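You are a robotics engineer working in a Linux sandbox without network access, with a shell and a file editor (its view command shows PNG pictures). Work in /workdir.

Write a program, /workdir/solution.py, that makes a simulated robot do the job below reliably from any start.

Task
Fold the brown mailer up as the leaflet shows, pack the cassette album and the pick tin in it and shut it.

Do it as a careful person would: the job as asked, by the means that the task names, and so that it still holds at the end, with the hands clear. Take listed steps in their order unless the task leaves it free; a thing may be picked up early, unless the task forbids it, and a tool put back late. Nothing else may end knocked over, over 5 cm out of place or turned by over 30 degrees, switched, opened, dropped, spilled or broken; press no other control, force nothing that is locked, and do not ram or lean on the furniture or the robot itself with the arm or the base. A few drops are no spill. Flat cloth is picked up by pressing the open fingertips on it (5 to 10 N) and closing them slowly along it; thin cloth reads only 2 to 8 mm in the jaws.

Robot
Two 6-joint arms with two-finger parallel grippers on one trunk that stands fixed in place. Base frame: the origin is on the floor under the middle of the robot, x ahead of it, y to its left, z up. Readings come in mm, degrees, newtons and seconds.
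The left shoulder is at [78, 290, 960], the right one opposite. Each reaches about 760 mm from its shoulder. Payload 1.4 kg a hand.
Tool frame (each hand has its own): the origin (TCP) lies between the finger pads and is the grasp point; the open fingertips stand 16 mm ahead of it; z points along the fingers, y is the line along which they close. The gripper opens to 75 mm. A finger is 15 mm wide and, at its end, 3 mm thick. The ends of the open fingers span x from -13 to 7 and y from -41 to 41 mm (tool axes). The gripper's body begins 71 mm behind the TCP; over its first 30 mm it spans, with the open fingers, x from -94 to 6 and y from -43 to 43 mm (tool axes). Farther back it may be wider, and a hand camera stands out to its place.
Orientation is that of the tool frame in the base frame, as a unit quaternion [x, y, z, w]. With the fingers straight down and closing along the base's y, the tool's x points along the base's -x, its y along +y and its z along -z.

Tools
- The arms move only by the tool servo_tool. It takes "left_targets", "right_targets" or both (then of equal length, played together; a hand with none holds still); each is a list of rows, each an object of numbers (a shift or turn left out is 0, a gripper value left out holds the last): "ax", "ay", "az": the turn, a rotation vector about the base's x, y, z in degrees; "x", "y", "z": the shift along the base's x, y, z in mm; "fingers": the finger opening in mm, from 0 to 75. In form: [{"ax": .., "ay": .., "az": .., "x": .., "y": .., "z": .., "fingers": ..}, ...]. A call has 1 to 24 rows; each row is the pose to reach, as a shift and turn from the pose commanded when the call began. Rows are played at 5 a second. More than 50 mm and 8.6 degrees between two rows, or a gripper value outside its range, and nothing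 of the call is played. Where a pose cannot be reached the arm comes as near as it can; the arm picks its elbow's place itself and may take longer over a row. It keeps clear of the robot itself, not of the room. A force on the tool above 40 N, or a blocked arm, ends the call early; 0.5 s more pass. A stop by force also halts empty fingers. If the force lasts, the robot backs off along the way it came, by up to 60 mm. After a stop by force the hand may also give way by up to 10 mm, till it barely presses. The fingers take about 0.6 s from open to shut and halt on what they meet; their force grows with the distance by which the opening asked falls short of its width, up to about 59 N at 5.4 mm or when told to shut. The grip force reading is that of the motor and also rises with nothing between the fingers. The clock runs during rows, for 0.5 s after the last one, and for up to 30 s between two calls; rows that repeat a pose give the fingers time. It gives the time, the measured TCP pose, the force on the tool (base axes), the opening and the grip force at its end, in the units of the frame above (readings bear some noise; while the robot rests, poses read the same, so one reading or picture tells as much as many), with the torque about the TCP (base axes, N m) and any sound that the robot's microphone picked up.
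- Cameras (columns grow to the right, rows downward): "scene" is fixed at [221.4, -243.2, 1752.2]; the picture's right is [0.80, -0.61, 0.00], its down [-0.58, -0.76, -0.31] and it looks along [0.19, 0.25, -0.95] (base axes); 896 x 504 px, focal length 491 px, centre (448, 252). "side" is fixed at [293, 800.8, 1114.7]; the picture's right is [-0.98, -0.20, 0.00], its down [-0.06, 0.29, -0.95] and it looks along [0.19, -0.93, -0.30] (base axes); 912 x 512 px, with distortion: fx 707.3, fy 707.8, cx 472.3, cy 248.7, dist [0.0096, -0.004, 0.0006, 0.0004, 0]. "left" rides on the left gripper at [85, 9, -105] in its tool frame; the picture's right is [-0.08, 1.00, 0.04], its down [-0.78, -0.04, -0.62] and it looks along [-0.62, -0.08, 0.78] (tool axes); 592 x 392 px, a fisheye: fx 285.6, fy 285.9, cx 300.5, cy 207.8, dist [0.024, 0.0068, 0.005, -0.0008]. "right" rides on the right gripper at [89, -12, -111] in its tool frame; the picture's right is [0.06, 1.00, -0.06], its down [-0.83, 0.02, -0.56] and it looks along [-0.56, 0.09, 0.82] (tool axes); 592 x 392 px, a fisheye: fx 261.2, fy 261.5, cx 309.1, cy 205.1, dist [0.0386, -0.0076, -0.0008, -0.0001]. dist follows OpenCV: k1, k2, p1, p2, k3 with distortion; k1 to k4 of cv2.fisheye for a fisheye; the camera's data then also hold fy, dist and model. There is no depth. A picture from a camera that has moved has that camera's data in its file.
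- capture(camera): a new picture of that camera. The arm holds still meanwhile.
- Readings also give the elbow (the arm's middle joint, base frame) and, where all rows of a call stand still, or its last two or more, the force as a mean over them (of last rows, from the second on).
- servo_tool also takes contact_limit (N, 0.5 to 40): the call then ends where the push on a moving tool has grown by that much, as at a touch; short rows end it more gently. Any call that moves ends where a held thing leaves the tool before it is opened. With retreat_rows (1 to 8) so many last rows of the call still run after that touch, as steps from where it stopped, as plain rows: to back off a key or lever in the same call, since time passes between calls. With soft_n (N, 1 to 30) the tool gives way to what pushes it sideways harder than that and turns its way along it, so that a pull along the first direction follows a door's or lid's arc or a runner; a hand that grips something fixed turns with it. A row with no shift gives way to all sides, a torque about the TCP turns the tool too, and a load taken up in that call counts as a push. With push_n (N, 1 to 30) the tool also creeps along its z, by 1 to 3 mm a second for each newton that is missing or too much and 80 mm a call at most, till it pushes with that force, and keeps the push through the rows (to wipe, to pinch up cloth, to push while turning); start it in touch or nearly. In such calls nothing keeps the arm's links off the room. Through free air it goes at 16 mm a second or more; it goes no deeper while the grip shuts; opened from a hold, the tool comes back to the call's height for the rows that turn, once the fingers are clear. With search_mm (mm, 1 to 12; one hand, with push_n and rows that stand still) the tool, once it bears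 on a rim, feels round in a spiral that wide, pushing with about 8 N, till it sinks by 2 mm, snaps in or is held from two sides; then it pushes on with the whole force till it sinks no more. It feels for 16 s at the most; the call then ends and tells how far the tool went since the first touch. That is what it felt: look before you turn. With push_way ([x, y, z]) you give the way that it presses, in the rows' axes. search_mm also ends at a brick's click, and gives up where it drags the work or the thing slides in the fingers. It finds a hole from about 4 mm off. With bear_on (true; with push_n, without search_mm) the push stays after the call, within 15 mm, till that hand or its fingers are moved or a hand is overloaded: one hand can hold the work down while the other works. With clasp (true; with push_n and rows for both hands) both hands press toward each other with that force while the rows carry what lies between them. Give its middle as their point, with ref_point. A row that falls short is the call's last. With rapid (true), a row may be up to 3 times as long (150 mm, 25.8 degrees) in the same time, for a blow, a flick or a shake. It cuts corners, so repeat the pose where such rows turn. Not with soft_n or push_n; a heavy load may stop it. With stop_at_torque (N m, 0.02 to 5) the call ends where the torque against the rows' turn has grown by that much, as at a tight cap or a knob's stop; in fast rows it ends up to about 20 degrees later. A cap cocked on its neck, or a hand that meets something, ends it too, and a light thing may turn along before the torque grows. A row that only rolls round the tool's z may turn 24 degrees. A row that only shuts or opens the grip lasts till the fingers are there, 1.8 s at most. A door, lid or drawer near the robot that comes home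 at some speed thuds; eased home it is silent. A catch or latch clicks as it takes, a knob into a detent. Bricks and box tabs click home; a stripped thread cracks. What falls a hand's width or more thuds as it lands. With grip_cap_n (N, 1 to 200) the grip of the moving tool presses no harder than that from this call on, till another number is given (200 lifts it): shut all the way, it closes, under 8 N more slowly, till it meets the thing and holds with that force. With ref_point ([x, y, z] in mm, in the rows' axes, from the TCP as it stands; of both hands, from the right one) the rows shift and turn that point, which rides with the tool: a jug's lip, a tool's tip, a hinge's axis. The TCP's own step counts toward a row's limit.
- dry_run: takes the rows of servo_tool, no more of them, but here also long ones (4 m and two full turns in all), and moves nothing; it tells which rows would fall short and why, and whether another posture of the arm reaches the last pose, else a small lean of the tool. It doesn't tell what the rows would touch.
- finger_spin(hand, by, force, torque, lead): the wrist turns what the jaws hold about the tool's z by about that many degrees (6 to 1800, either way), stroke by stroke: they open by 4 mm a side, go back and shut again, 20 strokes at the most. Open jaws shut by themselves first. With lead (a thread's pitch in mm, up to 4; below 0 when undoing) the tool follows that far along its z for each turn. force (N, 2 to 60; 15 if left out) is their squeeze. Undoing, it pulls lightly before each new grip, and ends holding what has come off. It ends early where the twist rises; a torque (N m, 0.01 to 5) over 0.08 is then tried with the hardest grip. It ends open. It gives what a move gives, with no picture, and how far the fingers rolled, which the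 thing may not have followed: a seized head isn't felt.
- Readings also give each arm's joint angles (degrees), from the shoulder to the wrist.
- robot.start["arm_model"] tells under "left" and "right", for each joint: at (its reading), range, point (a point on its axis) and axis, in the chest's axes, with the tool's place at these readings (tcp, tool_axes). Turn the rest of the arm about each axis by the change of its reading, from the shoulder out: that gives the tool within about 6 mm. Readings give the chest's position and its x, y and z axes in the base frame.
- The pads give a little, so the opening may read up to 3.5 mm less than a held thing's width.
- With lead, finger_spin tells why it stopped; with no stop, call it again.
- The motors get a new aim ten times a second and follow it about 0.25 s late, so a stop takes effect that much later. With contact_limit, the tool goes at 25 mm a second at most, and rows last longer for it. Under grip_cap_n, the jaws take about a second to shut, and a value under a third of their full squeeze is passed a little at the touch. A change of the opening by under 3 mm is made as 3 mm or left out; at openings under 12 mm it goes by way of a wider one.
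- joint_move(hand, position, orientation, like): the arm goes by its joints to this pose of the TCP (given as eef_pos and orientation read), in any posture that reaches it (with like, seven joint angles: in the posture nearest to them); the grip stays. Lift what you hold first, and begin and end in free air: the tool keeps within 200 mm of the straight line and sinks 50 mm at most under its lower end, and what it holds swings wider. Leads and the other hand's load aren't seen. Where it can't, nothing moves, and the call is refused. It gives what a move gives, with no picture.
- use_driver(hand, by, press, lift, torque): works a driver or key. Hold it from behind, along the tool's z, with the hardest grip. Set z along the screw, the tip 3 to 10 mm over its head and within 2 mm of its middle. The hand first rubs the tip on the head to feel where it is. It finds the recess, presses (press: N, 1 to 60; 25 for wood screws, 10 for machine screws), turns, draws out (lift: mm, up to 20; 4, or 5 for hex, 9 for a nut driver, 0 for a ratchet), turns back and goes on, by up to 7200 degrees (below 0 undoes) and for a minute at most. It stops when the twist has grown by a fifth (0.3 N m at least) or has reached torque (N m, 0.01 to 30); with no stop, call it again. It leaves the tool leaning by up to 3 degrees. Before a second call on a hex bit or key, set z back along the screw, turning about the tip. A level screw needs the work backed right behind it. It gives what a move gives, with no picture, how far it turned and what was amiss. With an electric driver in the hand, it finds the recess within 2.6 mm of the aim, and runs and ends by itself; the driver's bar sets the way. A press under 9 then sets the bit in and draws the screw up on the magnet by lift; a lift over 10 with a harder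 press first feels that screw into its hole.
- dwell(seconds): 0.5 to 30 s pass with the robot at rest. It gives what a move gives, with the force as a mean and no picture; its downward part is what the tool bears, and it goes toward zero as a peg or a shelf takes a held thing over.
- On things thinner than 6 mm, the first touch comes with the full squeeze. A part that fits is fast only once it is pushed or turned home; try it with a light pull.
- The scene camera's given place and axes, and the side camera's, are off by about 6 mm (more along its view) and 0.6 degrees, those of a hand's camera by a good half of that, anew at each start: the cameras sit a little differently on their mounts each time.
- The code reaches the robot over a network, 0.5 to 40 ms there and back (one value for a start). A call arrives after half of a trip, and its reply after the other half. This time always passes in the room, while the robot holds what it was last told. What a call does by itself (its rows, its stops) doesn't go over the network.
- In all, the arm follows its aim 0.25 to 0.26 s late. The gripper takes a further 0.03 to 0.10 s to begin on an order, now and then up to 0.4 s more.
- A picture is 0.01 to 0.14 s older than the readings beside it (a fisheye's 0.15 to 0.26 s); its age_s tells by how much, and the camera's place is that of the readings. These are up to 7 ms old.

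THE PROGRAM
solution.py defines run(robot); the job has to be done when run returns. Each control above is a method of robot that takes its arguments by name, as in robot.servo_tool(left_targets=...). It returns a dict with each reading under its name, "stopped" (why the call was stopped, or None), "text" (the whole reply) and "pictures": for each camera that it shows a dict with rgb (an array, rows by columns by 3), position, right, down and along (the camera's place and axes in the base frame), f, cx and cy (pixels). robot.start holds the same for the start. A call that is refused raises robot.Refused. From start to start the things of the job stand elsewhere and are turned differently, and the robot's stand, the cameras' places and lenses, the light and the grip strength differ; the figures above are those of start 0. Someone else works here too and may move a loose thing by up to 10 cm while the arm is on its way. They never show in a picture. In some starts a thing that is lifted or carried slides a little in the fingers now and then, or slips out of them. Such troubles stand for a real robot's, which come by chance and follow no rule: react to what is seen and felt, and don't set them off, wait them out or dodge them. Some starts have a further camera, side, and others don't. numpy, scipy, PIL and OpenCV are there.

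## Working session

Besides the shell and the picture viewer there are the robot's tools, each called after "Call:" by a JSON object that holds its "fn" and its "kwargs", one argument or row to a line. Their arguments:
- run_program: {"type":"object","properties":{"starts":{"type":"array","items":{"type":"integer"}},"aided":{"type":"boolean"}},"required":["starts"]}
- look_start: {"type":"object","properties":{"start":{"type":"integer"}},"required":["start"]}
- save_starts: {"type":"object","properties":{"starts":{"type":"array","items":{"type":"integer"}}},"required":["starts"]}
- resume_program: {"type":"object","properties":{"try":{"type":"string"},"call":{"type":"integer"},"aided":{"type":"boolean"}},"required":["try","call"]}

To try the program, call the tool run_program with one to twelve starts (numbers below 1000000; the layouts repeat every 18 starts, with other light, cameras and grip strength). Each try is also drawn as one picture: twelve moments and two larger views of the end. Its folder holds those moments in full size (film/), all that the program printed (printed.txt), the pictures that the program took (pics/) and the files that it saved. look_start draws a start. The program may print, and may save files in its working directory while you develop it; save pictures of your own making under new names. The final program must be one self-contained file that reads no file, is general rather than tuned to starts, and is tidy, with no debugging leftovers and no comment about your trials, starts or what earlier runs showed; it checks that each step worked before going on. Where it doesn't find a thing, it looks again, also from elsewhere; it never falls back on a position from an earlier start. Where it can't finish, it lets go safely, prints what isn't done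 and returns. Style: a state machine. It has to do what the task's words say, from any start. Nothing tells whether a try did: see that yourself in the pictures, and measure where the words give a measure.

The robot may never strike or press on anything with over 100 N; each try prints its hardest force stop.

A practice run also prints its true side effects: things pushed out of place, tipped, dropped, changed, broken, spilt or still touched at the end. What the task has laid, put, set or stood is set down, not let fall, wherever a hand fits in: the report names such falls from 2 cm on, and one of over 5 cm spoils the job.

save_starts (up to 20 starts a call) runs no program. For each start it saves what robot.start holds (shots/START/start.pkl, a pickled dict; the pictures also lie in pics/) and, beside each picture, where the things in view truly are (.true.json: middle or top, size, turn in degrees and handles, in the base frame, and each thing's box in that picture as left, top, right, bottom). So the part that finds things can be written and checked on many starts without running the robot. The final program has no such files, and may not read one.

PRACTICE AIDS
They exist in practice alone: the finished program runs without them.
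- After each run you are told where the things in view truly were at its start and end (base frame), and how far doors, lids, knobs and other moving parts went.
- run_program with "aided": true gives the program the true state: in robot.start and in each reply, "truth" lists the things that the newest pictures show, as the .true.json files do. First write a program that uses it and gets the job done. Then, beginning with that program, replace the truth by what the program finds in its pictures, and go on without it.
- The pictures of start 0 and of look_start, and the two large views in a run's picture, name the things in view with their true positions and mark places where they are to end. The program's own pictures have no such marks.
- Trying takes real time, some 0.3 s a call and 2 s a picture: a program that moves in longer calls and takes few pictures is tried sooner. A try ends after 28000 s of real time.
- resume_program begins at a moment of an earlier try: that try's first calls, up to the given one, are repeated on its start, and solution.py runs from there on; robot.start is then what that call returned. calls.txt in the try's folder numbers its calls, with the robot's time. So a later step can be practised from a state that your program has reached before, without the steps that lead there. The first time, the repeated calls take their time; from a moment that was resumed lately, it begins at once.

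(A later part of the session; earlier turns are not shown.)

```bash
cd /workdir && wc -l src/* && cat src/d_motion.py
```

```text
  164 src/a_geometry.py
  173 src/b_model.py
  366 src/c_vision.py
  187 src/d_motion.py
  715 src/e_job.py
  135 src/f_machine.py
 1740 total


# ---------------------------------------------------------------- moving

TIP = np.array([2.0, 0, 15.5])      # between the fingertips, in the tool's axes
NARROW, WIDE = 3, 75                # finger openings
ROW_KEYS = ("x", "y", "z", "ax", "ay", "az", "fingers")


def pointing(ahead=0, inward=0, roll=0):
    """Axes of the left tool. It points down, leaning ahead (u) and inward (-v) by these angles. At roll 0 the
    fingers close along v with the camera in front; at roll 90 they close along u with the camera outside."""
    return rot("y", -ahead) @ rot("x", -inward) @ rot("z", -roll) @ np.diag([-1.0, 1, -1])


class Way:
    """A waypoint in the mailer's axes, written for the left hand; the right hand takes its mirror image.
    `finger` (-1, 1) puts that fingertip, not the middle, at the point; `force` is what the hand presses with."""

    def __init__(self, point, axes, opening=NARROW, finger=0, force=(0, 0, 0)):
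        self.axes, self.opening, self.force = axes, opening, np.array(force, float)
        self.contact = TIP + [0, finger * opening / 2, 0]
        self.tip = np.array(point, float) + axes @ (TIP - self.contact)

    def shifted(self, u=0, v=0, z=0):
        return Way(self.tip + [u, v, z], self.axes, self.opening)

    def back(self, distance):
        return self.shifted(*(-distance * self.axes[:, 2]))

    def pressing(self, u=0, v=0, z=0):
        return Way(self.tip, self.axes, self.opening, force=(u, v, z))


def route_length(ways):
    return np.linalg.norm(np.diff([way.tip for way in ways], axis=0), axis=1).sum()


def mirror(hand):
    return np.diag([1.0, SIDE[hand], 1])


class Arms:
    """Plays waypoints on the arms, making up for their errors, their softness and their friction."""

    def __init__(self, robot, belief):
        self.robot, self.belief, self.readings = robot, belief, robot.start
        self.sent, self.aim, self.bend, self.lead, self.opening = {}, {}, {}, {}, {}
        self.halted, self.clicks = False, 0
        self.held = dict.fromkeys(HANDS)        # what each hand holds
        for hand in HANDS:
            self.start_afresh(hand)

    def start_afresh(self, hand):
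        self.sent[hand] = self.aim[hand] = self.joints(hand)
        self.bend[hand] = self.lead[hand] = np.zeros(6)
        self.opening[hand] = float(np.clip(self.gap(hand), 0, WIDE))

    def command(self, hand):
        return self.aim[hand] + self.lead[hand] + self.bend[hand]

    def joints(self, hand):
        axes = Rotation.from_quat(self.readings[hand + "_orientation"]).as_matrix()
        return inverse(SIDE[hand], np.array(self.readings[hand + "_eef_pos"]), axes)[0]

    def mailer_axes(self, hand):
        x, y, yaw = self.belief["place"]
        return np.array([x, y, self.belief["table"]]), rot("z", yaw) @ mirror(hand)

    def from_room(self, hand, point, axes):
        origin, mailer = self.mailer_axes(hand)
        return (point - origin) @ mailer, mailer.T @ axes @ mirror(hand)

    def tip(self, hand):
        """Where the fingertips and the tool's axes are, in the mailer's axes."""
        tcp, axes = true_pose(hand, self.joints(hand), self.belief.values)
        return self.from_room(hand, tcp + axes @ TIP, axes)

    def gap(self, hand):
        return self.readings[hand + "_finger_gap"]

    def force(self, hand):
        force = self.readings.get(hand + "_mean force", self.readings[hand + "_wrist_force"])
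        return np.array(force) @ self.mailer_axes(hand)[1]

    def solve(self, hand, way):
        origin, mailer = self.mailer_axes(hand)
        tcp = origin + mailer @ (way.tip - way.axes @ TIP)
        return readings_for(hand, tcp, mailer @ way.axes @ mirror(hand), self.belief.values)

    def margin(self, hand, ways):
        return min(self.solve(hand, way)[1] for way in ways)

    def balls(self, hand, way):
        return hand_balls(hand, self.solve(hand, way)[0], way.opening, self.belief.values)

    def crowding(self, hand, ways, obstacles, load):
        """How badly a route comes near these points, the other hand and the ends of the arm's reach."""
        side, other, values, total = SIDE[hand], OTHER[hand], self.belief.values, 0
        middles, sizes = hand_balls(other, self.joints(other), self.opening[other], values)
        obstacles, sizes = np.vstack([middles, obstacles]), np.pad(sizes + 10, (0, len(obstacles)))
        postures = [self.solve(hand, way)[0] for way in ways]
        for start, end, first, last in zip(ways, ways[1:], postures, postures[1:]):
            length = np.linalg.norm(end.tip - start.tip) + np.abs(last - first).max()
            count = int(length / 20) + 1
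            for share in (np.arange(count) + 0.5) / count:
                q, margin = between(side, first, last, share)
                balls = hand_balls(hand, q, start.opening + share * (end.opening - start.opening), values, load)
                room = min(room_between(*balls, obstacles, sizes) - 20, 10 * (margin - 3), beam_clearance(side, q))
                total += length / count * (1 + min(room, 0) ** 2 / 10)
        return total

    def stretch(self, hand, way):
        """The straight stretch from the present aim to a waypoint: its length, its turn, and a function along it."""
        side, first, last = SIDE[hand], self.aim[hand], self.solve(hand, way)[0]
        torques = levers(side, last, mirror(hand) @ way.contact) @ self.mailer_axes(hand)[1] @ way.force
        bends = self.bend[hand], np.degrees(torques / STIFFNESS)
        openings = self.opening[hand], way.opening
        poses = [forward(side, first + share * (last - first))[:2] for share in np.linspace(0, 1, 5)]
        swing = 4 * max(np.linalg.norm(turn_vector(a[1].T @ b[1])) for a, b in zip(poses, poses[1:]))

        def advance(share):
            q = between(side, first, last, share)[0]
            self.lead[hand] = np.clip(self.lead[hand] + 2 * (q - self.aim[hand]), -FRICTION_LAG, FRICTION_LAG)
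            self.aim[hand], self.bend[hand] = q, bends[0] + share * (bends[1] - bends[0])
            self.opening[hand] = openings[0] + share * (openings[1] - openings[0])
            return self.command(hand), self.opening[hand]

        length = max(np.linalg.norm(poses[-1][0] - poses[0][0]), 3 * np.abs(bends[1] - bends[0]).max(),
                     abs(openings[1] - openings[0]) / 2)
        return length, swing + np.linalg.norm(bends[1] - bends[0]), advance

    def move(self, paths, step=35, hold=0):
        """Goes through each hand's waypoints, by `step` mm a row at most, then stands for `hold` rows."""
        rows = {hand: [] for hand in paths}
        for i in range(max(map(len, paths.values()))):
            stretches = {hand: self.stretch(hand, path[min(i, len(path) - 1)]) for hand, path in paths.items()}
            count = int(max(max(length / step, swing / 6.5) for length, swing, _ in stretches.values())) + 1
            for hand, (_, _, advance) in stretches.items():
                rows[hand] += [advance((k + 1) / count) for k in range(count)]
        rows = {hand: row + row[-1:] * hold for hand, row in rows.items()}
        while any(rows.values()):
            lead_in = (1 / 3, 2 / 3) if self.halted else ()
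            rows = {hand: [(self.sent[hand] + share * (row[0][0] - self.sent[hand]), row[0][1]) for share in lead_in] + row
                    for hand, row in rows.items()}
            played = max(self.play({hand: row[:24] for hand, row in rows.items()}), len(lead_in) + 1)
            rows = {hand: row[played + self.halted:] if len(row) > played + hold * self.halted else [] for hand, row in rows.items()}

    def settle(self, hand):
        """Takes the pose of the free, resting arm for the one that it was sent to, so that the next move makes up the rest."""
        self.aim[hand] = self.joints(hand)
        self.sent[hand] = self.aim[hand] + self.lead[hand]

    def grip(self, hand, opening, force=200):
        self.opening[hand] = opening
        self.play({hand: [(self.command(hand), opening)] * 3}, grip_cap_n=force)
        return self.gap(hand)

    def play(self, rows, **options):
        """Plays rows of joint angles and openings in one call. Gives how many of them were played."""
        targets, count, before = {}, len(next(iter(rows.values()))), dict(self.sent)
        for hand in HANDS:
            start, start_axes = forward(SIDE[hand], self.sent[hand])[:2]
            for q, opening in rows.get(hand, [(self.command(hand), 0)] * count * self.halted):
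                tcp, axes = forward(SIDE[hand], q)[:2]
                numbers = [*(tcp - start), *turn_vector(axes @ start_axes.T)] + [min(max(opening, 0), WIDE)] * (hand in rows)
                targets.setdefault(hand + "_targets", []).append(dict(zip(ROW_KEYS, map(float, numbers))))
                self.sent[hand] = q
        try:
            self.readings = self.robot.servo_tool(**targets, **options)
        except self.robot.Refused as refusal:
            self.sent = before
            raise Failed(f"a move was refused: {refusal}")
        stop, short = self.readings["stopped"], re.search(r"out of reach.*?row (\d+)", self.readings["text"])
        self.halted = bool(stop or short)
        self.clicks += (self.readings.get("heard") or "").count("click")
        if stop:
            self.sent = {hand: self.joints(hand) for hand in HANDS}
            if "left the tool" in stop and not any(self.held[hand] in THINGS for hand in rows):
                return int(re.search(r"row (\d+)", stop + " row 24")[1])
            for hand in rows:
                self.start_afresh(hand)
            raise Failed(f"a move was stopped: {stop}")
        if short:
            self.sent.update({hand: self.joints(hand) + self.lead[hand] + self.bend[hand] for hand in rows})
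            return int(short[1])
        return count
```

```bash
cd /workdir && sed -n 1,330p src/e_job.py
```

```text
# ---------------------------------------------------------------- the job

PIN_FORCE = 16
CAMERAS = (*HANDS, "scene")
LOOKOUTS = (((280, 420, 930), 0), ((330, 190, 920), 20), ((340, 400, 900), 20))     # of the left hand: place and lean
LOCKED = {"outer": 89.6, "rim": 80, "inner": 99, "back ear": 89.5, "front ear": 89.5}


def both(name, angle, spread):
    return {f"{hand} {name}": (angle, spread) for hand in HANDS}


class Job:
    def __init__(self, robot):
        self.robot, self.belief = robot, Belief()
        self.arms = Arms(robot, self.belief)
        self.held = self.arms.held
        self.work_place = None                  # where the mailer is folded
        self.things = {}                        # the blocks of the things whose place on the table is known
        self.load, self.load_width = None, 0    # the block of the thing last picked up, and its width in the fingers
        self.locked, self.packed = set(), set()
        self.tries, self.failures = Counter(), 0        # how often each step was begun, and how many failed in a row

    # ------------------------------------------------------------ looking

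    def take(self, camera):
        picture = self.robot.capture(camera=camera)["pictures"][camera]
        return View(camera, picture, self.arms.joints(camera) if camera in HANDS else None, self.held.get(camera))

    def check(self, folds, slide=4):
        """Looks at the mailer after a step that should have left these folds at these angles, give or take."""
        fixed = {f"{hand} {name}": (angle, 0) for hand in self.locked for name, angle in LOCKED.items()}
        if self.locked:
            fixed.update(dict.fromkeys(("front", "back"), (89.5, 0.7) if len(self.locked) == 2 else (87, 2)))
        self.belief.doubt("place", [slide, slide, slide / 2])
        known = self.belief.copy()
        for name in FOLDS:
            if name in fixed or name in folds:
                self.belief.set(name, *{**folds, **fixed}[name])
            else:
                self.belief.doubt(name, 2 if abs(self.belief[name]) > 5 else 0.5)
        views, before = [self.take(camera) for camera in CAMERAS], self.belief.copy()
        loose = [names for names in COURSES if names[0] not in fixed]
        fit = self.belief.track(views, [names for names in loose if names[0] in folds])
        if fit < 25:
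            for trial in (before.found_anew(views[-1])[0], before):
                other = trial.track(views, loose)
                if other > max(fit + 8, 25):
                    self.belief.values, self.belief.cov, fit = trial.values, trial.cov, other
        if fit < -20:
            self.belief.values, self.belief.cov = known.values, known.cov
            raise Failed("the mailer is not to be made out")
        return fit

    # ------------------------------------------------------------ small moves

    def here(self, hand):
        return Way(*self.arms.tip(hand), self.arms.opening[hand])

    def on(self, name, point, angles, axes=np.eye(3)):
        """A point of the flat blank and axes that ride on its panel, with the creases folded by these angles."""
        panels, point = cut_blank(self.belief["size"]), np.array(point, float)
        for angle in angles[::-1]:
            panel = panels[name]
            fold = turn(panel.axis * angle)
            point, axes, name = panel.pivot + fold @ (point - panel.pivot), fold @ axes, panel.parent
        return point, axes

    def against(self, name, edge, angles, axes, opening, depth=15, force=0):
        """One finger's inner face against a panel's outer side, reaching `depth` past this point of its edge."""
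        point, panel_axes = self.on(name, (*edge, 0), angles)
        normal, inward = -panel_axes[:, 2], -panel_axes @ USUAL_BLANK[name].out
        finger = np.sign(axes[:, 1] @ (normal - UP))
        if axes[:, 2] @ normal > 0:
            along = np.cross(normal, inward)
            inward = unit(axes[:, 2] - along * (axes[:, 2] @ along))
        point = point + depth * inward + 1.5 * normal
        return Way([*point[:2], max(point[2], 6)], axes, opening, finger, -force * normal)

    def leaning(self, hand, path, least=0):
        """The path, as a function of the tool's lean ahead, at the least lean that keeps it within reach."""
        leans = np.arange(least, least + 41, 4)
        margins = [min(self.arms.margin(hand, path(lean)), 5) for lean in leans]
        return path(leans[np.argmax(margins)])

    def obstacles(self):
        return np.vstack([mailer_lines(self.belief.values)[0], *(block_points(*thing) for thing in self.things.items())])

    def travel(self, hand, way, height, load=0):
        """Up, across at this height at least, and down to the waypoint, by the route that keeps best clear."""
        start, obstacles, routes = self.here(hand), self.obstacles(), []
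        for level in (height, height + 50, height + 100):
            first, last = (end.shifted(z=max(level - end.tip[2], 0)) for end in (start, way))
            routes.append([start, first, last, way])
            for corner in ((-50, 60), (-50, 130), (-40, 200), (0, 250), (90, 240)):
                routes += [[start, first, Way((*corner, level), end.axes, end.opening), last, way] for end in (start, way)]
        best, least = None, np.inf
        for route in sorted(routes, key=route_length):
            crowding = self.arms.crowding(hand, route, obstacles, load) if route_length(route) + 100 < least else np.inf
            if crowding < least:
                best, least = route, crowding
        self.arms.move({hand: best[1:]}, hold=3)
        self.arms.settle(hand)

    def lookout(self, hand, number):
        point, lean = LOOKOUTS[number % len(LOOKOUTS)]
        return Way(*self.arms.from_room(hand, mirror(hand) @ point, pointing(lean)), WIDE)

    def step_aside(self, hand):
        way = Way((0, 200, 110), pointing(10, 30, 30), 60)
        if np.linalg.norm(self.here(hand).tip - way.tip) > 25:
            self.travel(hand, way, 90)

    def pinch(self, hand, part):
        """Shuts the fingers on a panel."""
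        self.held[hand] = part
        if not 0.8 < self.arms.grip(hand, 0) < 8:
            raise Failed(f"the {hand} hand missed the {part}")

    def release(self, hand):
        """Lets go of what the hand holds of the mailer, and takes the hand out of the way."""
        if self.held[hand]:
            self.let_go(hand, 32, 70 if self.held[hand] == "ear" else 55)
        self.step_aside(hand)

    def pin(self, hand, way, height=40, force=(0, 0, -PIN_FORCE)):
        """Presses the card onto the table with both fingertips."""
        self.travel(hand, way.shifted(z=12), height)
        self.arms.move({hand: [way, way.pressing(*force)]}, 6, hold=3)
        if self.arms.force(hand)[2] < PIN_FORCE / 3:
            raise Failed(f"the {hand} hand doesn't bear on the card")

    def unpin(self, hand, height=30):
        way = self.here(hand)
        self.arms.move({hand: [way, way.shifted(z=6), way.shifted(z=height)]}, 20)

    def hook(self, hand, hinge, out, length, axes, push=7, opening=40, top=60):
        """Walks a fingertip outward over a flat panel till it steps down onto the table, presses on the panel's edge
        and eases it up so far that it stays clear of the table."""
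        hinge, out = np.array([*hinge, 0.0]), np.array([*out, 0.0])
        finger, axes = np.sign(axes[:, 1] @ out), turn(7 * np.cross(UP, out)) @ axes

        def at(radius, rise, push=0, down=0):
            return Way(hinge + radius * (out * cos(rise) + UP * sin(rise)), axes, opening, finger, -push * out - down * UP)

        self.travel(hand, at(length - 10, 0).shifted(z=16), 60)
        self.check({})
        heights = []
        for radius in length + np.arange(-11, 10, 2.5):
            self.arms.move({hand: [at(radius - 1, 0).shifted(z=8), at(radius, 0).shifted(z=8), at(radius, 0, 0, 3)]}, 4, hold=1)
            heights.append(self.arms.tip(hand)[0][2])
            if max(heights) - heights[-1] > 1.4:
                break
        hinge += (self.arms.tip(hand)[0] - at(length + 1.5, 0).tip) * np.abs(out + UP) - 0.5 * UP
        self.arms.move({hand: [at(length, 0, 0, 4), at(length, 0, 4, 6), at(length, 0, push, 6), at(length, 0, push, 3), at(length, 0, push)]}, 3, hold=2)
        self.arms.move({hand: [at(length, rise, push + (4.5 - push) * rise / top) for rise in np.linspace(10, top, 6)]}, 3, hold=5)
        self.arms.move({hand: [at(length, top).shifted(*(30 * out))]}, 8, hold=5)

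    # ------------------------------------------------------------ states

    def survey(self):
        """Finds the mailer, and learns the arms' errors from how the hands' cameras see it."""
        self.arms.move({hand: [self.lookout(hand, self.tries[State.SURVEY, ()] - 1)] for hand in HANDS}, hold=4)
        for camera in CAMERAS[::-1]:
            found, count = self.belief.found_anew(self.take(camera))
            if count > 150:
                break
        else:
            raise Failed("the mailer is not to be seen")
        self.belief.values, self.belief.cov = found.values, found.cov
        self.calibrate()
        x, y, _ = self.belief["place"]
        self.work_place = np.array([max(303 + 1.7 * self.belief["size"][1], x - 25), np.clip(y / 4, -30, -5), 0])

    def calibrate(self):
        stations = (((-20, 100, 160), 5, 10, 30), ((10, 90, 90), 0, 30, 90), ((140, 75, 70), 30, 0, 0),
                    ((110, 110, 125), 10, 45, 20), ((20, 165, 115), 5, -5, 70))
        for number, (point, ahead, inward, roll) in enumerate(stations):
            paths = {hand: self.leaning(hand, lambda lean: [Way(point, pointing(lean, inward, roll), WIDE)], ahead)
                     for hand in HANDS}
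            self.arms.move(paths, hold=5)
            for hand in HANDS:
                view = self.take(hand)
                if number in (0, 2):
                    self.belief.learn_fingertips(view, self.arms.gap(hand))
                self.belief.track([view])

    def missing(self):
        return [name for name in THINGS if name not in (*self.things, *self.packed, *self.held.values())]

    def in_tray(self, blocks):
        (a, b, _), (origin, axes) = self.belief["size"], self.arms.mailer_axes("left")
        return (np.abs((blocks[..., :3] - origin) @ axes)[..., :2] < [b, a]).all(-1) & (len(self.locked) == 2)

    def tray_floor(self):
        return CARD + THINGS["cassette"][1] * ("cassette" in self.packed)

    def find_things(self):
        """Looks over the table and into the tray from several places."""
        views, first = [], 2 * self.tries[State.FIND_THINGS, ()] - 1
        for number in (first, first + 1):
            for hand in HANDS:
                self.travel(hand, self.lookout(hand, number), 130)
            views += [self.take(camera) for camera in CAMERAS]
        for name in self.missing():
            blocks = np.vstack([self.belief.scatter([470, 0, self.belief["table"], 0, roll, *THINGS[name]], (240, 600, 0, 180), 20000)
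                                for roll in (0, 90)])
            blocks[:, 2] += self.tray_floor() * self.in_tray(blocks)
            block, fit = self.belief.find_thing(name, views, blocks)
            if min(fit) > 0.55 and self.in_tray(block) and not stands(block):
                self.packed.add(name)
            elif min(fit) > 0.55:
                self.things[name] = block

    def hook_wing(self):
        a, b, h = self.belief["size"]
        u = b + 1.83 * h + 9
        hook = self.leaning("right", lambda lean: [Way((u, a - 30, 50), pointing(lean))], 5)[0]
        pins = [Way((u - 15, v, CARD), rot("z", -swing) @ pointing(lean), WIDE)
                for swing, v in ((0, 40), (25, 45), (50, 55)) for lean in range(5, 42, 6)]
        merits = [min(self.arms.margin("left", [pin]), 5)
                  + min(room_between(*self.arms.balls("left", pin), *self.arms.balls("right", hook)), 35) / 10 for pin in pins]
        self.pin("left", pins[np.argmax(merits)], force=(0, -3, -18))
        self.hook("right", (u, a - 11), (0, 1), 0.83 * h, hook.axes, 11)
        self.unpin("left", 60)
        self.check({"right wing": (25, 10)})

    def take_wing(self):
        """Pinches the lid's wing. Gives the grip as a function of the back wall's angle."""
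        a, b, h = self.belief["size"]
        back = self.belief["back"]

        def grip(wall, lean, depth=22, opening=0):
            point = (b + 1.83 * h + 5, a - 11 + 0.83 * h - depth, CARD / 2)
            return Way(*self.on("left wing", point, (wall, 0, 40), rot("x", -90) @ pointing(lean)), opening)

        def approach(lean):
            return [grip(back, lean, 22, 36).shifted(v=28), grip(back, lean, 22, 36)]

        lean = max(range(-8, 33, 4), key=lambda lean: min(self.arms.margin("right", approach(lean) + [grip(30, lean)]), 5))
        self.travel("right", approach(lean)[0], 50)
        self.arms.move({"right": approach(lean)[1:]}, 10, hold=2)
        self.pinch("right", "wing")
        return lambda wall, *rest: grip(wall, lean, *rest)

    def lift_lid(self):
        """Raises lid and back wall by the wing, and draws the mailer by it to where both hands reach all of it."""
        flat = self.belief["back"] < 15
        if flat:
            self.pin("left", Way((-12, 55, CARD), pointing(0, 20, 90), 65))
        grip, rest = self.take_wing(), max(self.belief["back"], 30)
        if flat:
            rise = [grip(wall) for wall in range(10, 86, 5)]
            rise = [way for k, way in enumerate(rise) if self.arms.margin("right", rise[:k + 1]) > 2 or k < 5]
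            self.arms.move({"right": rise}, 15, hold=12)
            self.arms.move({"right": rise[:3:-1]}, 15)
            self.unpin("left", 60)
        self.step_aside("left")
        self.drag("right", grip(rest), {"back": (rest, 4), "right wing": (39, 3)})
        self.let_go("right", 46, 42)
        self.check({"right wing": (27, 6), "back": (rest - 3, 5), "lid": (0, 2)}, 8)

    def drag(self, hand, way, folds):
        """Draws the mailer to the work place. It trails the hand, so what is missing is looked at and made up."""
        extra = np.zeros(3)
        for _ in range(3):
            self.belief.set("place", self.work_place + extra, 0)
            self.arms.move({hand: [way]}, 8, hold=4)
            self.belief.set("place", self.work_place, 0)
            self.check(folds, 12)
            if self.in_place(0.4):
                return
            extra = np.clip(extra + self.work_place - self.belief["place"], [-25, -25, -10], [25, 25, 10])

    def in_place(self, slack=1):
        return (np.abs(self.belief["place"] - self.work_place) < slack * np.array([15, 25, 7])).all()

    def behind(self, wall, clear=5):
        """A fingertip behind the back wall's top corner, when the wall stands at this angle."""
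        a, b, h = self.belief["size"]
        axes = rot("z", np.interp(wall, (30, 90, 120), (10, -6, 0))) @ pointing(0, np.interp(wall, (90, 150), (60, 40)))
        if wall >= 90:
            return Way(self.on("back", (b + h + 4, a - 29, -clear), [wall])[0], axes)
        return Way(self.on("back", (b + h + 14, a - 11, -clear), [wall])[0] + 21 * axes[:, 2], axes)

    def fold_back(self):
        b, behind = self.belief["size"][1], self.behind
        self.pin("left", self.leaning("left", lambda give: [Way((12 - b, -15, CARD), pointing(50 - give / 8, 0, 90))])[0])
        under = behind(self.belief["back"] - 6)
        under.tip[2] = max(under.tip[2], 8)
        self.travel("right", under.shifted(v=70), 30)
        self.arms.move({"right": [under]}, 12)
        self.arms.move({"right": [behind(wall) for wall in range(40, 141, 10)] + [behind(150).pressing(-2, 0, -5)]}, 15, hold=20)
        self.arms.move({"right": [behind(wall) for wall in range(140, 79, -10)] + [behind(78).shifted(v=80, z=40)]}, 15)
        self.unpin("left")
        self.check({"back": (79, 6), "lid": (0, 3), **both("back ear", -4, 3)})

    def hold_front(self, hand):
        """Takes the front wall, stands it upright and presses it onto the table."""
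        if self.held[hand] == "front wall":
            return
        self.release(OTHER[hand])
        a, wall = self.belief["size"][0], self.belief["front"]

        def grip(wall, depth=28, opening=0):
            return self.front_grip(wall, a - 52, 38, 0, None, depth, opening)

        self.travel(hand, grip(wall, -12, 36), 85)
        self.arms.move({hand: [grip(wall, opening=36)]}, 12, hold=2)
        self.pinch(hand, "front wall")
        if not self.in_place(0.7):
            self.drag(hand, grip(89), {"front": (87, 3)})
        self.arms.move({hand: [grip(89), grip(89).pressing(z=-12)]}, 5, hold=3)
        self.check({"front": (88, 2)}, 6)

    def front_grip(self, wall, v, inward, tilt=0, lean=None, depth=24, opening=0):
        """The left fingers about the front wall, which stands at this angle to the table."""
        a, b, h = self.belief["size"]
        reach = h - 1 - depth
        point = (b - 2 * b * cos(tilt) - reach * cos(wall), v, CARD / 2 + 2 * b * sin(tilt) + reach * sin(wall))
        return Way(point, pointing(lean or 90 - wall, inward, 90), opening)

    def raise_front(self):
        """The right hand tips the mailer back by its lid; the left takes the front wall and bends it against the table."""
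        a, b, h = self.belief["size"]
        back, lid = self.belief["back"], self.belief["lid"]

        def on_lid(tilt):
```

```bash
cd /workdir && sed -n 330,720p src/e_job.py
```

```text
        def on_lid(tilt):
            return Way(self.on("lid", (3 * b + h - 18, 40, CARD + 4), (back - tilt, lid))[0], pointing(25, 20, 90))

        def grip(wall, *rest):
            return self.front_grip(wall, 30, 15, *rest)

        self.travel("left", grip(20, 20, 30, -12, 60), 60)
        self.travel("right", on_lid(-12).shifted(v=a + 30), 150)
        self.arms.move({"right": [on_lid(-12), on_lid(-4)]})
        self.arms.move({"right": [on_lid(tilt) for tilt in (0, 10, 20, 33)]}, 8)
        self.arms.move({"left": [grip(20, 20, 45, 24, 60)]}, 12, hold=2)
        self.arms.move({"left": [grip(20, 20, 50, 24, 20)]}, 5, hold=2)
        self.arms.move({"right": [on_lid(15), on_lid(0), on_lid(-12), on_lid(-12).shifted(v=a + 30)],
                        "left": [grip(32, 17, 50)]}, 10)
        self.arms.move({"left": [grip(50, 10), grip(60), grip(80), grip(110)]}, 12, hold=10)
        self.arms.move({"left": [grip(80), grip(62)]}, 12, hold=2)
        self.arms.move({"left": [grip(62, 0, None, 24, 34), grip(62, 0, None, -15, 34)]}, 15, hold=5)
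        self.check({"front": (56, 6), "back": (min(back, 68), 5)})

    def fold_front(self):
        a, b, h = self.belief["size"]
        hold = Way((b - 22, 25, CARD), pointing(9, 36, 90))

        def before(wall, force=0):
            axes = pointing(*(np.interp(wall, (50, 110), keys) for keys in ((36, 48), (22, 36))), 90)
            return self.against("front", (1 - b - h, 37), [wall], axes, np.interp(wall, (110, 145), (34, 20)), 12, force)

        def sweep(walls, forces, hold_rows=0):
            ways = [before(wall, force) for wall, force in zip(walls, forces)]
            self.arms.move({"left": ways, "right": [hold.pressing(-0.8 * way.force[0], 0, -PIN_FORCE) for way in ways]}, 8, hold_rows)

        self.pin("right", hold, 85)
        self.travel("left", before(self.belief["front"] - 12), 60)
        sweep((60, 75, 90), (1, 2, 3), 2)
        sweep((100, 115, 130), (4, 5, 5), 2)
        sweep((145, 155), (5, 5), 20)
        sweep((145, 130, 115, 100, 85), (3, 2, 1, 0, 0))
        self.arms.move({"left": [before(75).shifted(-25, 0, 50)]}, 15, hold=5)
        self.unpin("right", 80)
        self.check({"front": (85, 5), **both("front ear", -15, 4)}, 6)

    def fold_front_ear(self, hand):
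        self.hold_front(OTHER[hand])
        a, b, h = self.belief["size"]
        wall = self.belief["front"]

        def at(ear):
            axes = rot("z", np.interp(ear, (20, 90), (60, 15))) @ pointing(0, np.interp(ear, (20, 90), (30, 38)))
            return Way(self.on("left front ear", (-b - 27, a + 0.92 * b - 17, -3), (wall, ear))[0], axes, 60, 1)

        self.travel(hand, at(self.belief[hand + " front ear"] - 15), 85)
        self.arms.move({hand: [at(ear) for ear in range(0, 91, 15)]}, 15, hold=2)
        self.arms.move({hand: [at(ear) for ear in (105, 120, 135, 145, 156)]}, 15, hold=15)
        self.arms.move({hand: [at(ear) for ear in range(120, 44, -15)] + [at(45).shifted(z=55)]}, 15, hold=6)
        self.check({hand + " front ear": (87, 4)})

    def fold_back_ear(self, hand):
        self.hold_front(OTHER[hand])
        a, b, h = self.belief["size"]
        wall = self.belief["back"]

        def at(ear):
            swing, lean = (np.interp(ear, (10, 50, 90, 130), keys) for keys in ((0, 5, 30, 60), (35, 50, 50, 42)))
            return Way(self.on("left back ear", (b + 24, a + 0.92 * b - 17, -6), (wall, ear))[0], rot("z", swing) @ pointing(0, lean))

        self.travel(hand, at(-15).shifted(13, 45, 25), 85)
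        self.arms.move({hand: [at(-15).shifted(13, 0, 3)]}, 20)
        self.arms.move({hand: [at(ear) for ear in range(0, 91, 15)]}, 15, hold=2)
        self.arms.move({hand: [at(ear) for ear in (105, 120, 135, 145, 156)]}, 15, hold=15)
        self.arms.move({hand: [at(ear) for ear in range(120, 44, -15)] + [at(45).shifted(-30, 50, 55)]}, 15, hold=6)
        self.check({hand + " back ear": (86, 4), "back": (wall - 2, 4)})

    def hold_ear(self, hand, ear=72):
        """Takes the back ear and pulls the back wall upright by it, till the ear bears on the table."""
        a, b, h = self.belief["size"]
        back, now = self.belief["back"], self.belief[hand + " back ear"]

        def grip(wall, ear, height=0.4 * h, opening=0):
            axes = rot("y", 90) @ rot("z", -90) @ pointing(42)
            return Way(*self.on("left back ear", (b + height, a + 0.6 * b, CARD / 2), (wall, ear), axes), opening)

        self.travel(hand, grip(back, now, h + 8, 36), 85)
        self.arms.move({hand: [grip(back, now, opening=36)]}, 12, hold=2)
        self.pinch(hand, "ear")
        self.arms.move({hand: [grip(90, ear), grip(92, ear).pressing(z=-6)]}, 5, hold=2)
        eased = grip(87, ear).shifted(*(self.here(hand).tip - grip(92, ear).tip))
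        self.arms.move({hand: [eased]}, 3, hold=2)

    def hook_side(self, hand):
        self.hold_front(OTHER[hand])
        a, b, h = self.belief["size"]
        self.hook(hand, (0, a + h + 3), (0, 1), h - 0.5, pointing(10))
        self.check({hand + " outer": (0, 1), hand + " rim": (16, 6), hand + " inner": (0, 2)})

    def side_angles(self, hand):
        return [self.belief[f"{hand} {name}"] for name in ("outer", "rim", "inner")]

    def raise_side(self, hand):
        """Takes the side flap by its end and stands the outer wall up."""
        self.hold_front(OTHER[hand])
        a, b, h = self.belief["size"]

        def grip(outer, inner, force=0, opening=0, depth=22):
            point = self.on("left inner", (-6, a + 2 * h + 2.5 - depth, CARD / 2), (outer, inner * 0.8, inner * 0.2))[0]
            return Way(point, rot("x", outer + inner - 90) @ pointing(20), opening, 0, rot("x", outer) @ UP * force)

        def under(angles, *rest):
            return self.against("left inner", (-6, a + 2 * h + 2.5), angles, grip(0, 47).axes, *rest)

        first = under(self.side_angles(hand), 36, 20)
        self.travel(hand, first.shifted(v=22), 60)
        self.arms.move({hand: [first, under((5, 34, 8), 30, 22, 1.5), grip(5, 42)]}, 5)
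        self.pinch(hand, "side flap")
        self.arms.move({hand: [grip(6, inner).pressing(v=-inner / 18) for inner in (60, 80, 100, 115)]}, 8, hold=5)
        self.arms.move({hand: [grip(20, 70, 2), grip(50, 52, 2), grip(70, 40, 2), grip(88, 26, 2)]}, 8, hold=5)
        self.arms.move({hand: [grip(70, 35, 1), grip(50, 48), grip(48, 48, 0, 36), grip(48, 48, 0, 36, -20)]}, 12, hold=5)
        self.held[hand] = None
        self.check({hand + " outer": (44, 5), hand + " rim": (44, 5), hand + " inner": (0, 2)})

    def astride_side(self, bend, opening=None):
        """One fingertip against the upright outer wall, the other on the inner wall, which is bent from it by this angle."""
        a, b, h = self.belief["size"]
        depth, ahead, inward = (np.interp(bend, (60, 92, 115, 132, 155), keys) for keys in
                                ((24, 24, 24, 22, 3), (24, 44, 44, 40, 33), (54, 36, 16, 0, -10)))
        rim, axes = min(0.65 * bend, 78), pointing(ahead, inward)
        point = self.on("left inner", (-6, a + 2 * h + 2.5 - depth, -2), (89, rim, bend - rim))[0]
        span = max((a + 3 - point[1]) / axes[1, 1], ([point[0], a + 3, h] - point) @ axes[:, 1])
        return Way(point, axes, opening or span, -1)

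    def roll_side(self, hand):
        """Pushes the side flap over the ears till its inner wall is level."""
        upright, level = self.astride_side(60), self.astride_side(90).shifted(v=4).pressing(z=-2)
        self.travel(hand, upright.shifted(v=92, z=-14), 100)
        self.arms.move({hand: [upright.shifted(v=32, z=-14), upright.shifted(v=15, z=-4), upright,
                               self.astride_side(76), level]}, 8, hold=2)
        if self.here(hand).tip[2] > level.tip[2] + 14:
            raise Failed("the side flap doesn't bend over")

    def tuck_side(self, hand):
        """Folds the inner wall down."""
        self.arms.move({hand: [self.astride_side(bend) for bend in (104, 115)]}, 4, hold=2)
        self.arms.move({hand: [self.astride_side(bend) for bend in (124, 132)]}, 4, hold=2)
        self.arms.move({hand: [self.astride_side(bend) for bend in (142, 155)]}, 6, hold=2)

    def seat_tabs(self, hand):
        """Squeezes the double wall and draws its inner side down till the tabs click into their slots."""
        shut = self.astride_side(180)

        def clamp(height):
            return Way([*shut.tip[:2], height], shut.axes, 8)

        self.arms.grip(hand, self.arms.opening[hand], 25)
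        self.arms.move({hand: [clamp(16)]}, 2, hold=5)
        if self.arms.gap(hand) > 16.5:
            self.arms.move({hand: [clamp(self.here(hand).tip[2] + 3)]}, 2, hold=5)
        for squeeze in (8, 13):
            if self.arms.clicks < 2 * len(self.locked) + 2 and 10 < self.arms.grip(hand, 8, squeeze) < 22:
                self.arms.move({hand: [clamp(self.here(hand).tip[2] - 13)]}, 1.5, hold=3)
        self.arms.grip(hand, self.arms.gap(hand) + 16)
        self.arms.move({hand: [self.here(hand).shifted(-35, -12, 70)]}, 20, hold=5)

    def check_side(self, hand):
        if self.held[OTHER[hand]] == "ear":
            self.release(OTHER[hand])
        if self.arms.clicks >= 2 * len(self.locked) + 2:
            self.locked.add(hand)
        folds = {name: (self.belief[name], 5) for name in ("lid", "right wing", OTHER[hand] + " back ear")}
        self.check({**folds, "back": (85, 6), hand + " outer": (89, 3), hand + " rim": (75, 5), hand + " inner": (102, 5)}, 6)

    def seat_side(self, hand):
        """Seats a side wall that is folded but has not clicked. One that stays folded after two more squeezes is in."""
        self.hold_front(OTHER[hand])
        astride = self.astride_side(155)
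        self.travel(hand, astride.shifted(-35, 0, 70), 100)
        self.arms.move({hand: [astride.shifted(v=8, z=6)]}, 10, hold=2)
        self.seat_tabs(hand)
        self.check_side(hand)
        if self.tries[State.SEAT_SIDE, (hand,)] > 1 and sum(self.side_angles(hand)) > 260:
            self.locked.add(hand)
            self.arms.clicks = 2 * len(self.locked)

    def lock_side(self, hand):
        """Rolls the side flap over the ears into its slots. Till one side is locked, the back wall has to be held upright."""
        helper = OTHER[hand]
        self.hold_front(helper)
        self.roll_side(hand)
        if not self.locked:
            self.let_go(helper)
            self.hold_ear(helper)
        self.tuck_side(hand)
        self.seat_tabs(hand)
        self.check_side(hand)

    def let_go(self, hand, opening=32, back=55):
        """Opens the fingers and draws them back along their length."""
        self.arms.move({hand: [self.here(hand)]})
        self.arms.grip(hand, opening)
        self.held[hand] = None
        self.arms.move({hand: [self.here(hand).back(back)]}, 20, hold=5)

    def grasp(self, hand, block):
        """The grip on a thing that is best within reach, and its width: from above if it stands, else aslant."""
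        length, width, height = block_extent(block)
        if stands(block):
            grips = [(90, pointing(lean, 0, 90), width, lean / 4) for lean in (0, 4, 8, 12)]
        else:
            grips = [(0, pointing(35), width, 0), (90, pointing(35), length, 10 if length < WIDE else np.inf)]
        point = block[:3] + max(height - 26, 4) * UP
        choices = [(Way(*self.arms.from_room(hand, point, rot("z", block[3] + swing + half) @ axes), min(across + 35, WIDE)), across, cost)
                   for swing, axes, across, cost in grips for half in (0, 180)]
        merits = [min(self.arms.margin(hand, [way, way.back(50)]), 20) - cost
                  + 2 * min(room_between(*self.arms.balls(hand, way), self.obstacles()), 5) for way, _, cost in choices]
        return choices[np.argmax(merits)][:2]

    def confirm(self, hand, name, block, yaw_reach):
        """Looks at a thing from just above the place where it should be."""
        seen, fit = self.belief.find_thing(name, [self.take(hand)], self.belief.scatter(block, (15, 15, 0, yaw_reach), 1500))
        if np.hypot(*(seen - block)[:2]) > 25 or sum(fit) < 0.4:
            raise Failed(f"the {name} is not where it should be")
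        self.things[name] = seen

    def feel_load(self, hand):
        """Makes sure that the thing is still between the fingers."""
        name = self.held[hand]
        if abs(self.arms.gap(hand) - self.load_width) > 9:
            self.held[hand] = None
            raise Failed(f"the {name} is not in the {hand} hand's grip")

    def straddle(self, hand, way):
        """Gets the fingers about a thing that barely fits between them: one goes down first and nudges it."""
        across = way.axes[:, 1]
        ways = [Way(way.tip + (nudge - self.load_width / 2) * across, turn(tilt * np.cross(across, UP)) @ way.axes, WIDE, -1)
                for nudge, tilt in ((-12, 16), (3, 16), (9, 0))]
        self.arms.move({hand: [ways[0].back(40), ways[0]]}, 12)
        self.arms.move({hand: ways[1:]}, 2, hold=2)

    def pick_up(self, name):
        """Lifts a thing just off the table, with the hand on its side."""
        hand = "left" if self.things[name][1] > self.work_place[1] else "right"
        if self.locked:
            self.release(hand)
            self.release(OTHER[hand])
        self.travel(hand, self.grasp(hand, self.things[name])[0].back(50), 110)
        self.confirm(hand, name, self.things.pop(name), 15)
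        self.load = self.things.pop(name)
        way, self.load_width = self.grasp(hand, self.load)
        if self.load_width < WIDE - 12:
            self.arms.move({hand: [way.back(40), way]}, 12, hold=2)
        else:
            self.straddle(hand, way)
        self.arms.grip(hand, 0, 20)
        self.held[hand] = name
        self.feel_load(hand)
        self.load_width = self.arms.gap(hand)
        self.arms.move({hand: [self.here(hand).shifted(z=10)]}, 20, hold=2)
        self.feel_load(hand)

    def in_the_way(self, name):
        """Whether a thing stands where the hands will pass when they fold the mailer."""
        u, v, z = (block_points(name, self.things[name]) - [*self.work_place[:2], self.belief["table"]]).T
        return ((np.abs(v) < 268) & (u < 235) | (np.abs(v) < 340) & (u < 85) & (z > 30)).any()

    def set_aside(self, name, hand):
        """Moves a thing out of the hands' way, just above the table."""
        block, (aside, axes) = self.load.copy(), (366, pointing()) if stands(self.load) else (320, pointing(35))
        block[0] = np.clip(block[0], self.belief["place"][0] + 40, self.work_place[0] + 100)
        block[1] = self.work_place[1] + SIDE[hand] * aside
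        way = Way(*self.arms.from_room(hand, block[:3] + max(block_extent(block)[2] - 26, 4) * UP, axes), 0)
        self.arms.move({hand: [way.shifted(z=10)]}, 15, hold=2)
        self.set_down(hand, way, 30, 60)
        self.confirm(hand, name, block, 180)

    def set_down(self, hand, way, room, back):
        self.feel_load(hand)
        self.arms.move({hand: [way, way.pressing(z=-2)]}, 4, hold=2)
        self.let_go(hand, min(self.load_width + room, WIDE), back)

    def pack(self, name, hand):
        """Lays a thing flat in the tray: the cassette on its floor, the tin on the cassette."""
        b, floor = self.belief["size"][1], self.tray_floor()
        if stands(self.load):
            self.tip_in(hand, np.array([b - 20, 0, floor]))
        else:
            u, axes = (b - 55, pointing(35)) if name == "tin" else (0, pointing(0, 35, 90))
            way = Way((u, 0, floor + 4), axes, 0)
            self.travel(hand, way.shifted(z=15), 90, self.load[5])
            self.set_down(hand, way, 14, 80)
        self.packed.add(name)
        self.check({})

    def tip_in(self, hand, foot):
        """Stands a thing aslant in the tray, then lets it down along the front finger."""
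        length, thickness, height = block_extent(self.load)

        def at(slope, lean, past, opening):
            axes = pointing(lean, 0, 90)
            return Way(foot + height * np.array([-cos(slope), 0, sin(slope)]) + past * axes[:, 2], axes, opening, -1)

        held = at(48, 42, 26, thickness)
        held.opening = 0
        self.travel(hand, held.shifted(-4, 0, 15), 125, length + 10)
        self.feel_load(hand)
        self.arms.move({hand: [held]}, 5, hold=2)
        self.held[hand] = None
        self.arms.move({hand: [at(48, 42, 26, thickness + 6), at(44, 38, 18, 36), at(33, 25, 8, 36), at(28, 25, -10, 36)]}, 4, hold=2)
        self.arms.move({hand: [self.here(hand).back(70)]}, 20, hold=5)

    def fold_wing(self, hand):
        """One fingertip sweeps the wing round; the other comes to bear on the lid from behind."""
        self.hold_front(OTHER[hand])
        a, b, h = self.belief["size"]

        def at(wing, room=0, force=0, lid=3, clear=2):
            point, panel = self.on("left wing", (b + 1.85 * h, a + 0.83 * h - np.interp(wing, (55, 95), (23, 28)), -clear), (90, lid, wing))
            axes, back = pointing(6, 58, 90), self.on("lid", (b + 1.85 * h, 0, 0), (90, lid))[0]
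            return Way(point, axes, np.clip((back - point) @ axes[:, 1] + room, 13, WIDE), -1, force * panel[:, 2])

        first = at(0, lid=min(self.belief["lid"], 0), clear=18)
        if self.belief[hand + " wing"] < 45:
            self.travel(hand, first.shifted(v=30, z=15), 120)
            self.arms.move({hand: [first, at(15, lid=6), at(35, lid=10), at(55, 10, 1, 7), at(75, 30, 2), at(95, 30, 3)]}, 10, hold=2)
        else:
            self.travel(hand, at(75, 30).back(60), 120)
            self.arms.move({hand: [at(75, 30, 2), at(95, 30, 3)]}, 10, hold=2)
        self.arms.move({hand: [at(115, 20, 3), at(135, 0, 2), at(150), at(162)]}, 6, hold=5)
        self.arms.move({hand: [at(135, 15), at(105, 34), at(75, 34), at(75, 34).back(55)]}, 12, hold=5)
        self.check({hand + " wing": (86, 4), "lid": (2, 4)})

    def bend_tuck(self, hand):
        """Takes the tuck flap from above and breaks its crease."""
        self.hold_front(OTHER[hand])
        a, b, h = self.belief["size"]

        def grip(lid, tuck, opening=0):
            point = self.on("tuck", (3 * b + 1.83 * h - 32, a - 48, CARD / 2), (90, lid, tuck))[0]
            return Way(point, pointing(max(lid + tuck, 10), 36, 90), opening)

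        first = grip(self.belief["lid"], self.belief["tuck"], 50)
        self.travel(hand, first.back(40), 200)
        self.arms.move({hand: [first, grip(7, 3, 24)]}, 10, hold=2)
        self.pinch(hand, "tuck flap")
        last = self.leaning(hand, lambda give: [grip(-15 - give / 4, 99)])
        self.arms.move({hand: [grip(4, 30), grip(-3, 55), grip(-9, 75), *last]}, 8, hold=5)
        self.arms.move({hand: [grip(-8, 75), grip(0, 55), grip(0, 52, 40), grip(0, 52, 40).back(50)]}, 12, hold=5)
        self.held[hand] = None
        self.check({"tuck": (48, 6), "lid": (-1, 4)})

    def on_lid(self, lid, lean, opening, force=4):
        """The rear fingertip on the lid, near the tuck flap."""
        a, b, h = self.belief["size"]
        return Way(self.on("lid", (3 * b + h - 41, 0, 0), (91, lid))[0], pointing(lean, 36, 90), opening, 1, (0, 0, -force))

    def shut_lid(self, hand):
        """Squeezes the tuck flap toward the lid between two fingertips, and lowers both till the flap is in the tray."""
        self.release(OTHER[hand])
        self.check({})
        a, b, h = self.belief["size"]
        crease, start, tuck = 3 * b + h - 6, self.belief["lid"], min(self.belief["tuck"], 75)

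        def astride(lid, tuck, reach=35, force=0, room=0):
            front = self.on("tuck", (crease + reach, 0, 0), (91, lid, tuck))[0]
            back = self.on("lid", (crease - 35, 0, 0), (91, lid))[0]
            axes = pointing(max(lid + tuck / 2 - 90, 38 - tuck / 2, -8), 36, 90)
            return Way(front, axes, min((back - front) @ axes[:, 1] + room, WIDE), -1, force * unit([b, 0, h] - front))

        first, lid = astride(start, tuck, 42, 0, 28), min(start + 8, 42)
        self.travel(hand, first.shifted(10, 0, 14), 150)
        self.arms.move({hand: [first, astride(lid, tuck + 15, 41, 1, 28), astride(lid + 2, 100, 38, 4, 20),
                               astride(lid + 4, 120, 36, 4, 4), astride(lid + 6, 135, 35, 3)]}, 5, hold=2)
        if np.linalg.norm(self.here(hand).tip - astride(lid + 6, 135).tip) > 22:
            raise Failed("the fingers didn't get astride the tuck flap")
        self.arms.move({hand: [astride(angle, 135).pressing(z=-3) for angle in np.linspace(lid + 6, 73, 7)]}, 6, hold=2)
        self.arms.move({hand: [self.on_lid(75, 24, 36), self.on_lid(76, 4, 50), self.on_lid(80, 0, 66)]}, 4, hold=2)
        self.press_home(hand)

    def press_lid(self, hand):
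        self.travel(hand, self.on_lid(self.belief["lid"] - 12, 0, 66, 0), 130)
        self.press_home(hand)

    def press_home(self, hand):
        self.arms.move({hand: [self.on_lid(84, 2, 66), self.on_lid(91, 5, 66), self.on_lid(91, 5, 66, 8)]}, 4, hold=10)
        self.arms.move({hand: [self.on_lid(91, 5, 66, 0), self.on_lid(91, 5, 66).shifted(z=8)]}, 2)
        self.unpin(hand, 60)
        self.step_aside(hand)
        self.robot.dwell(seconds=3)
        self.check({"lid": (90, 4), "tuck": (89, 3)}, 6)
```

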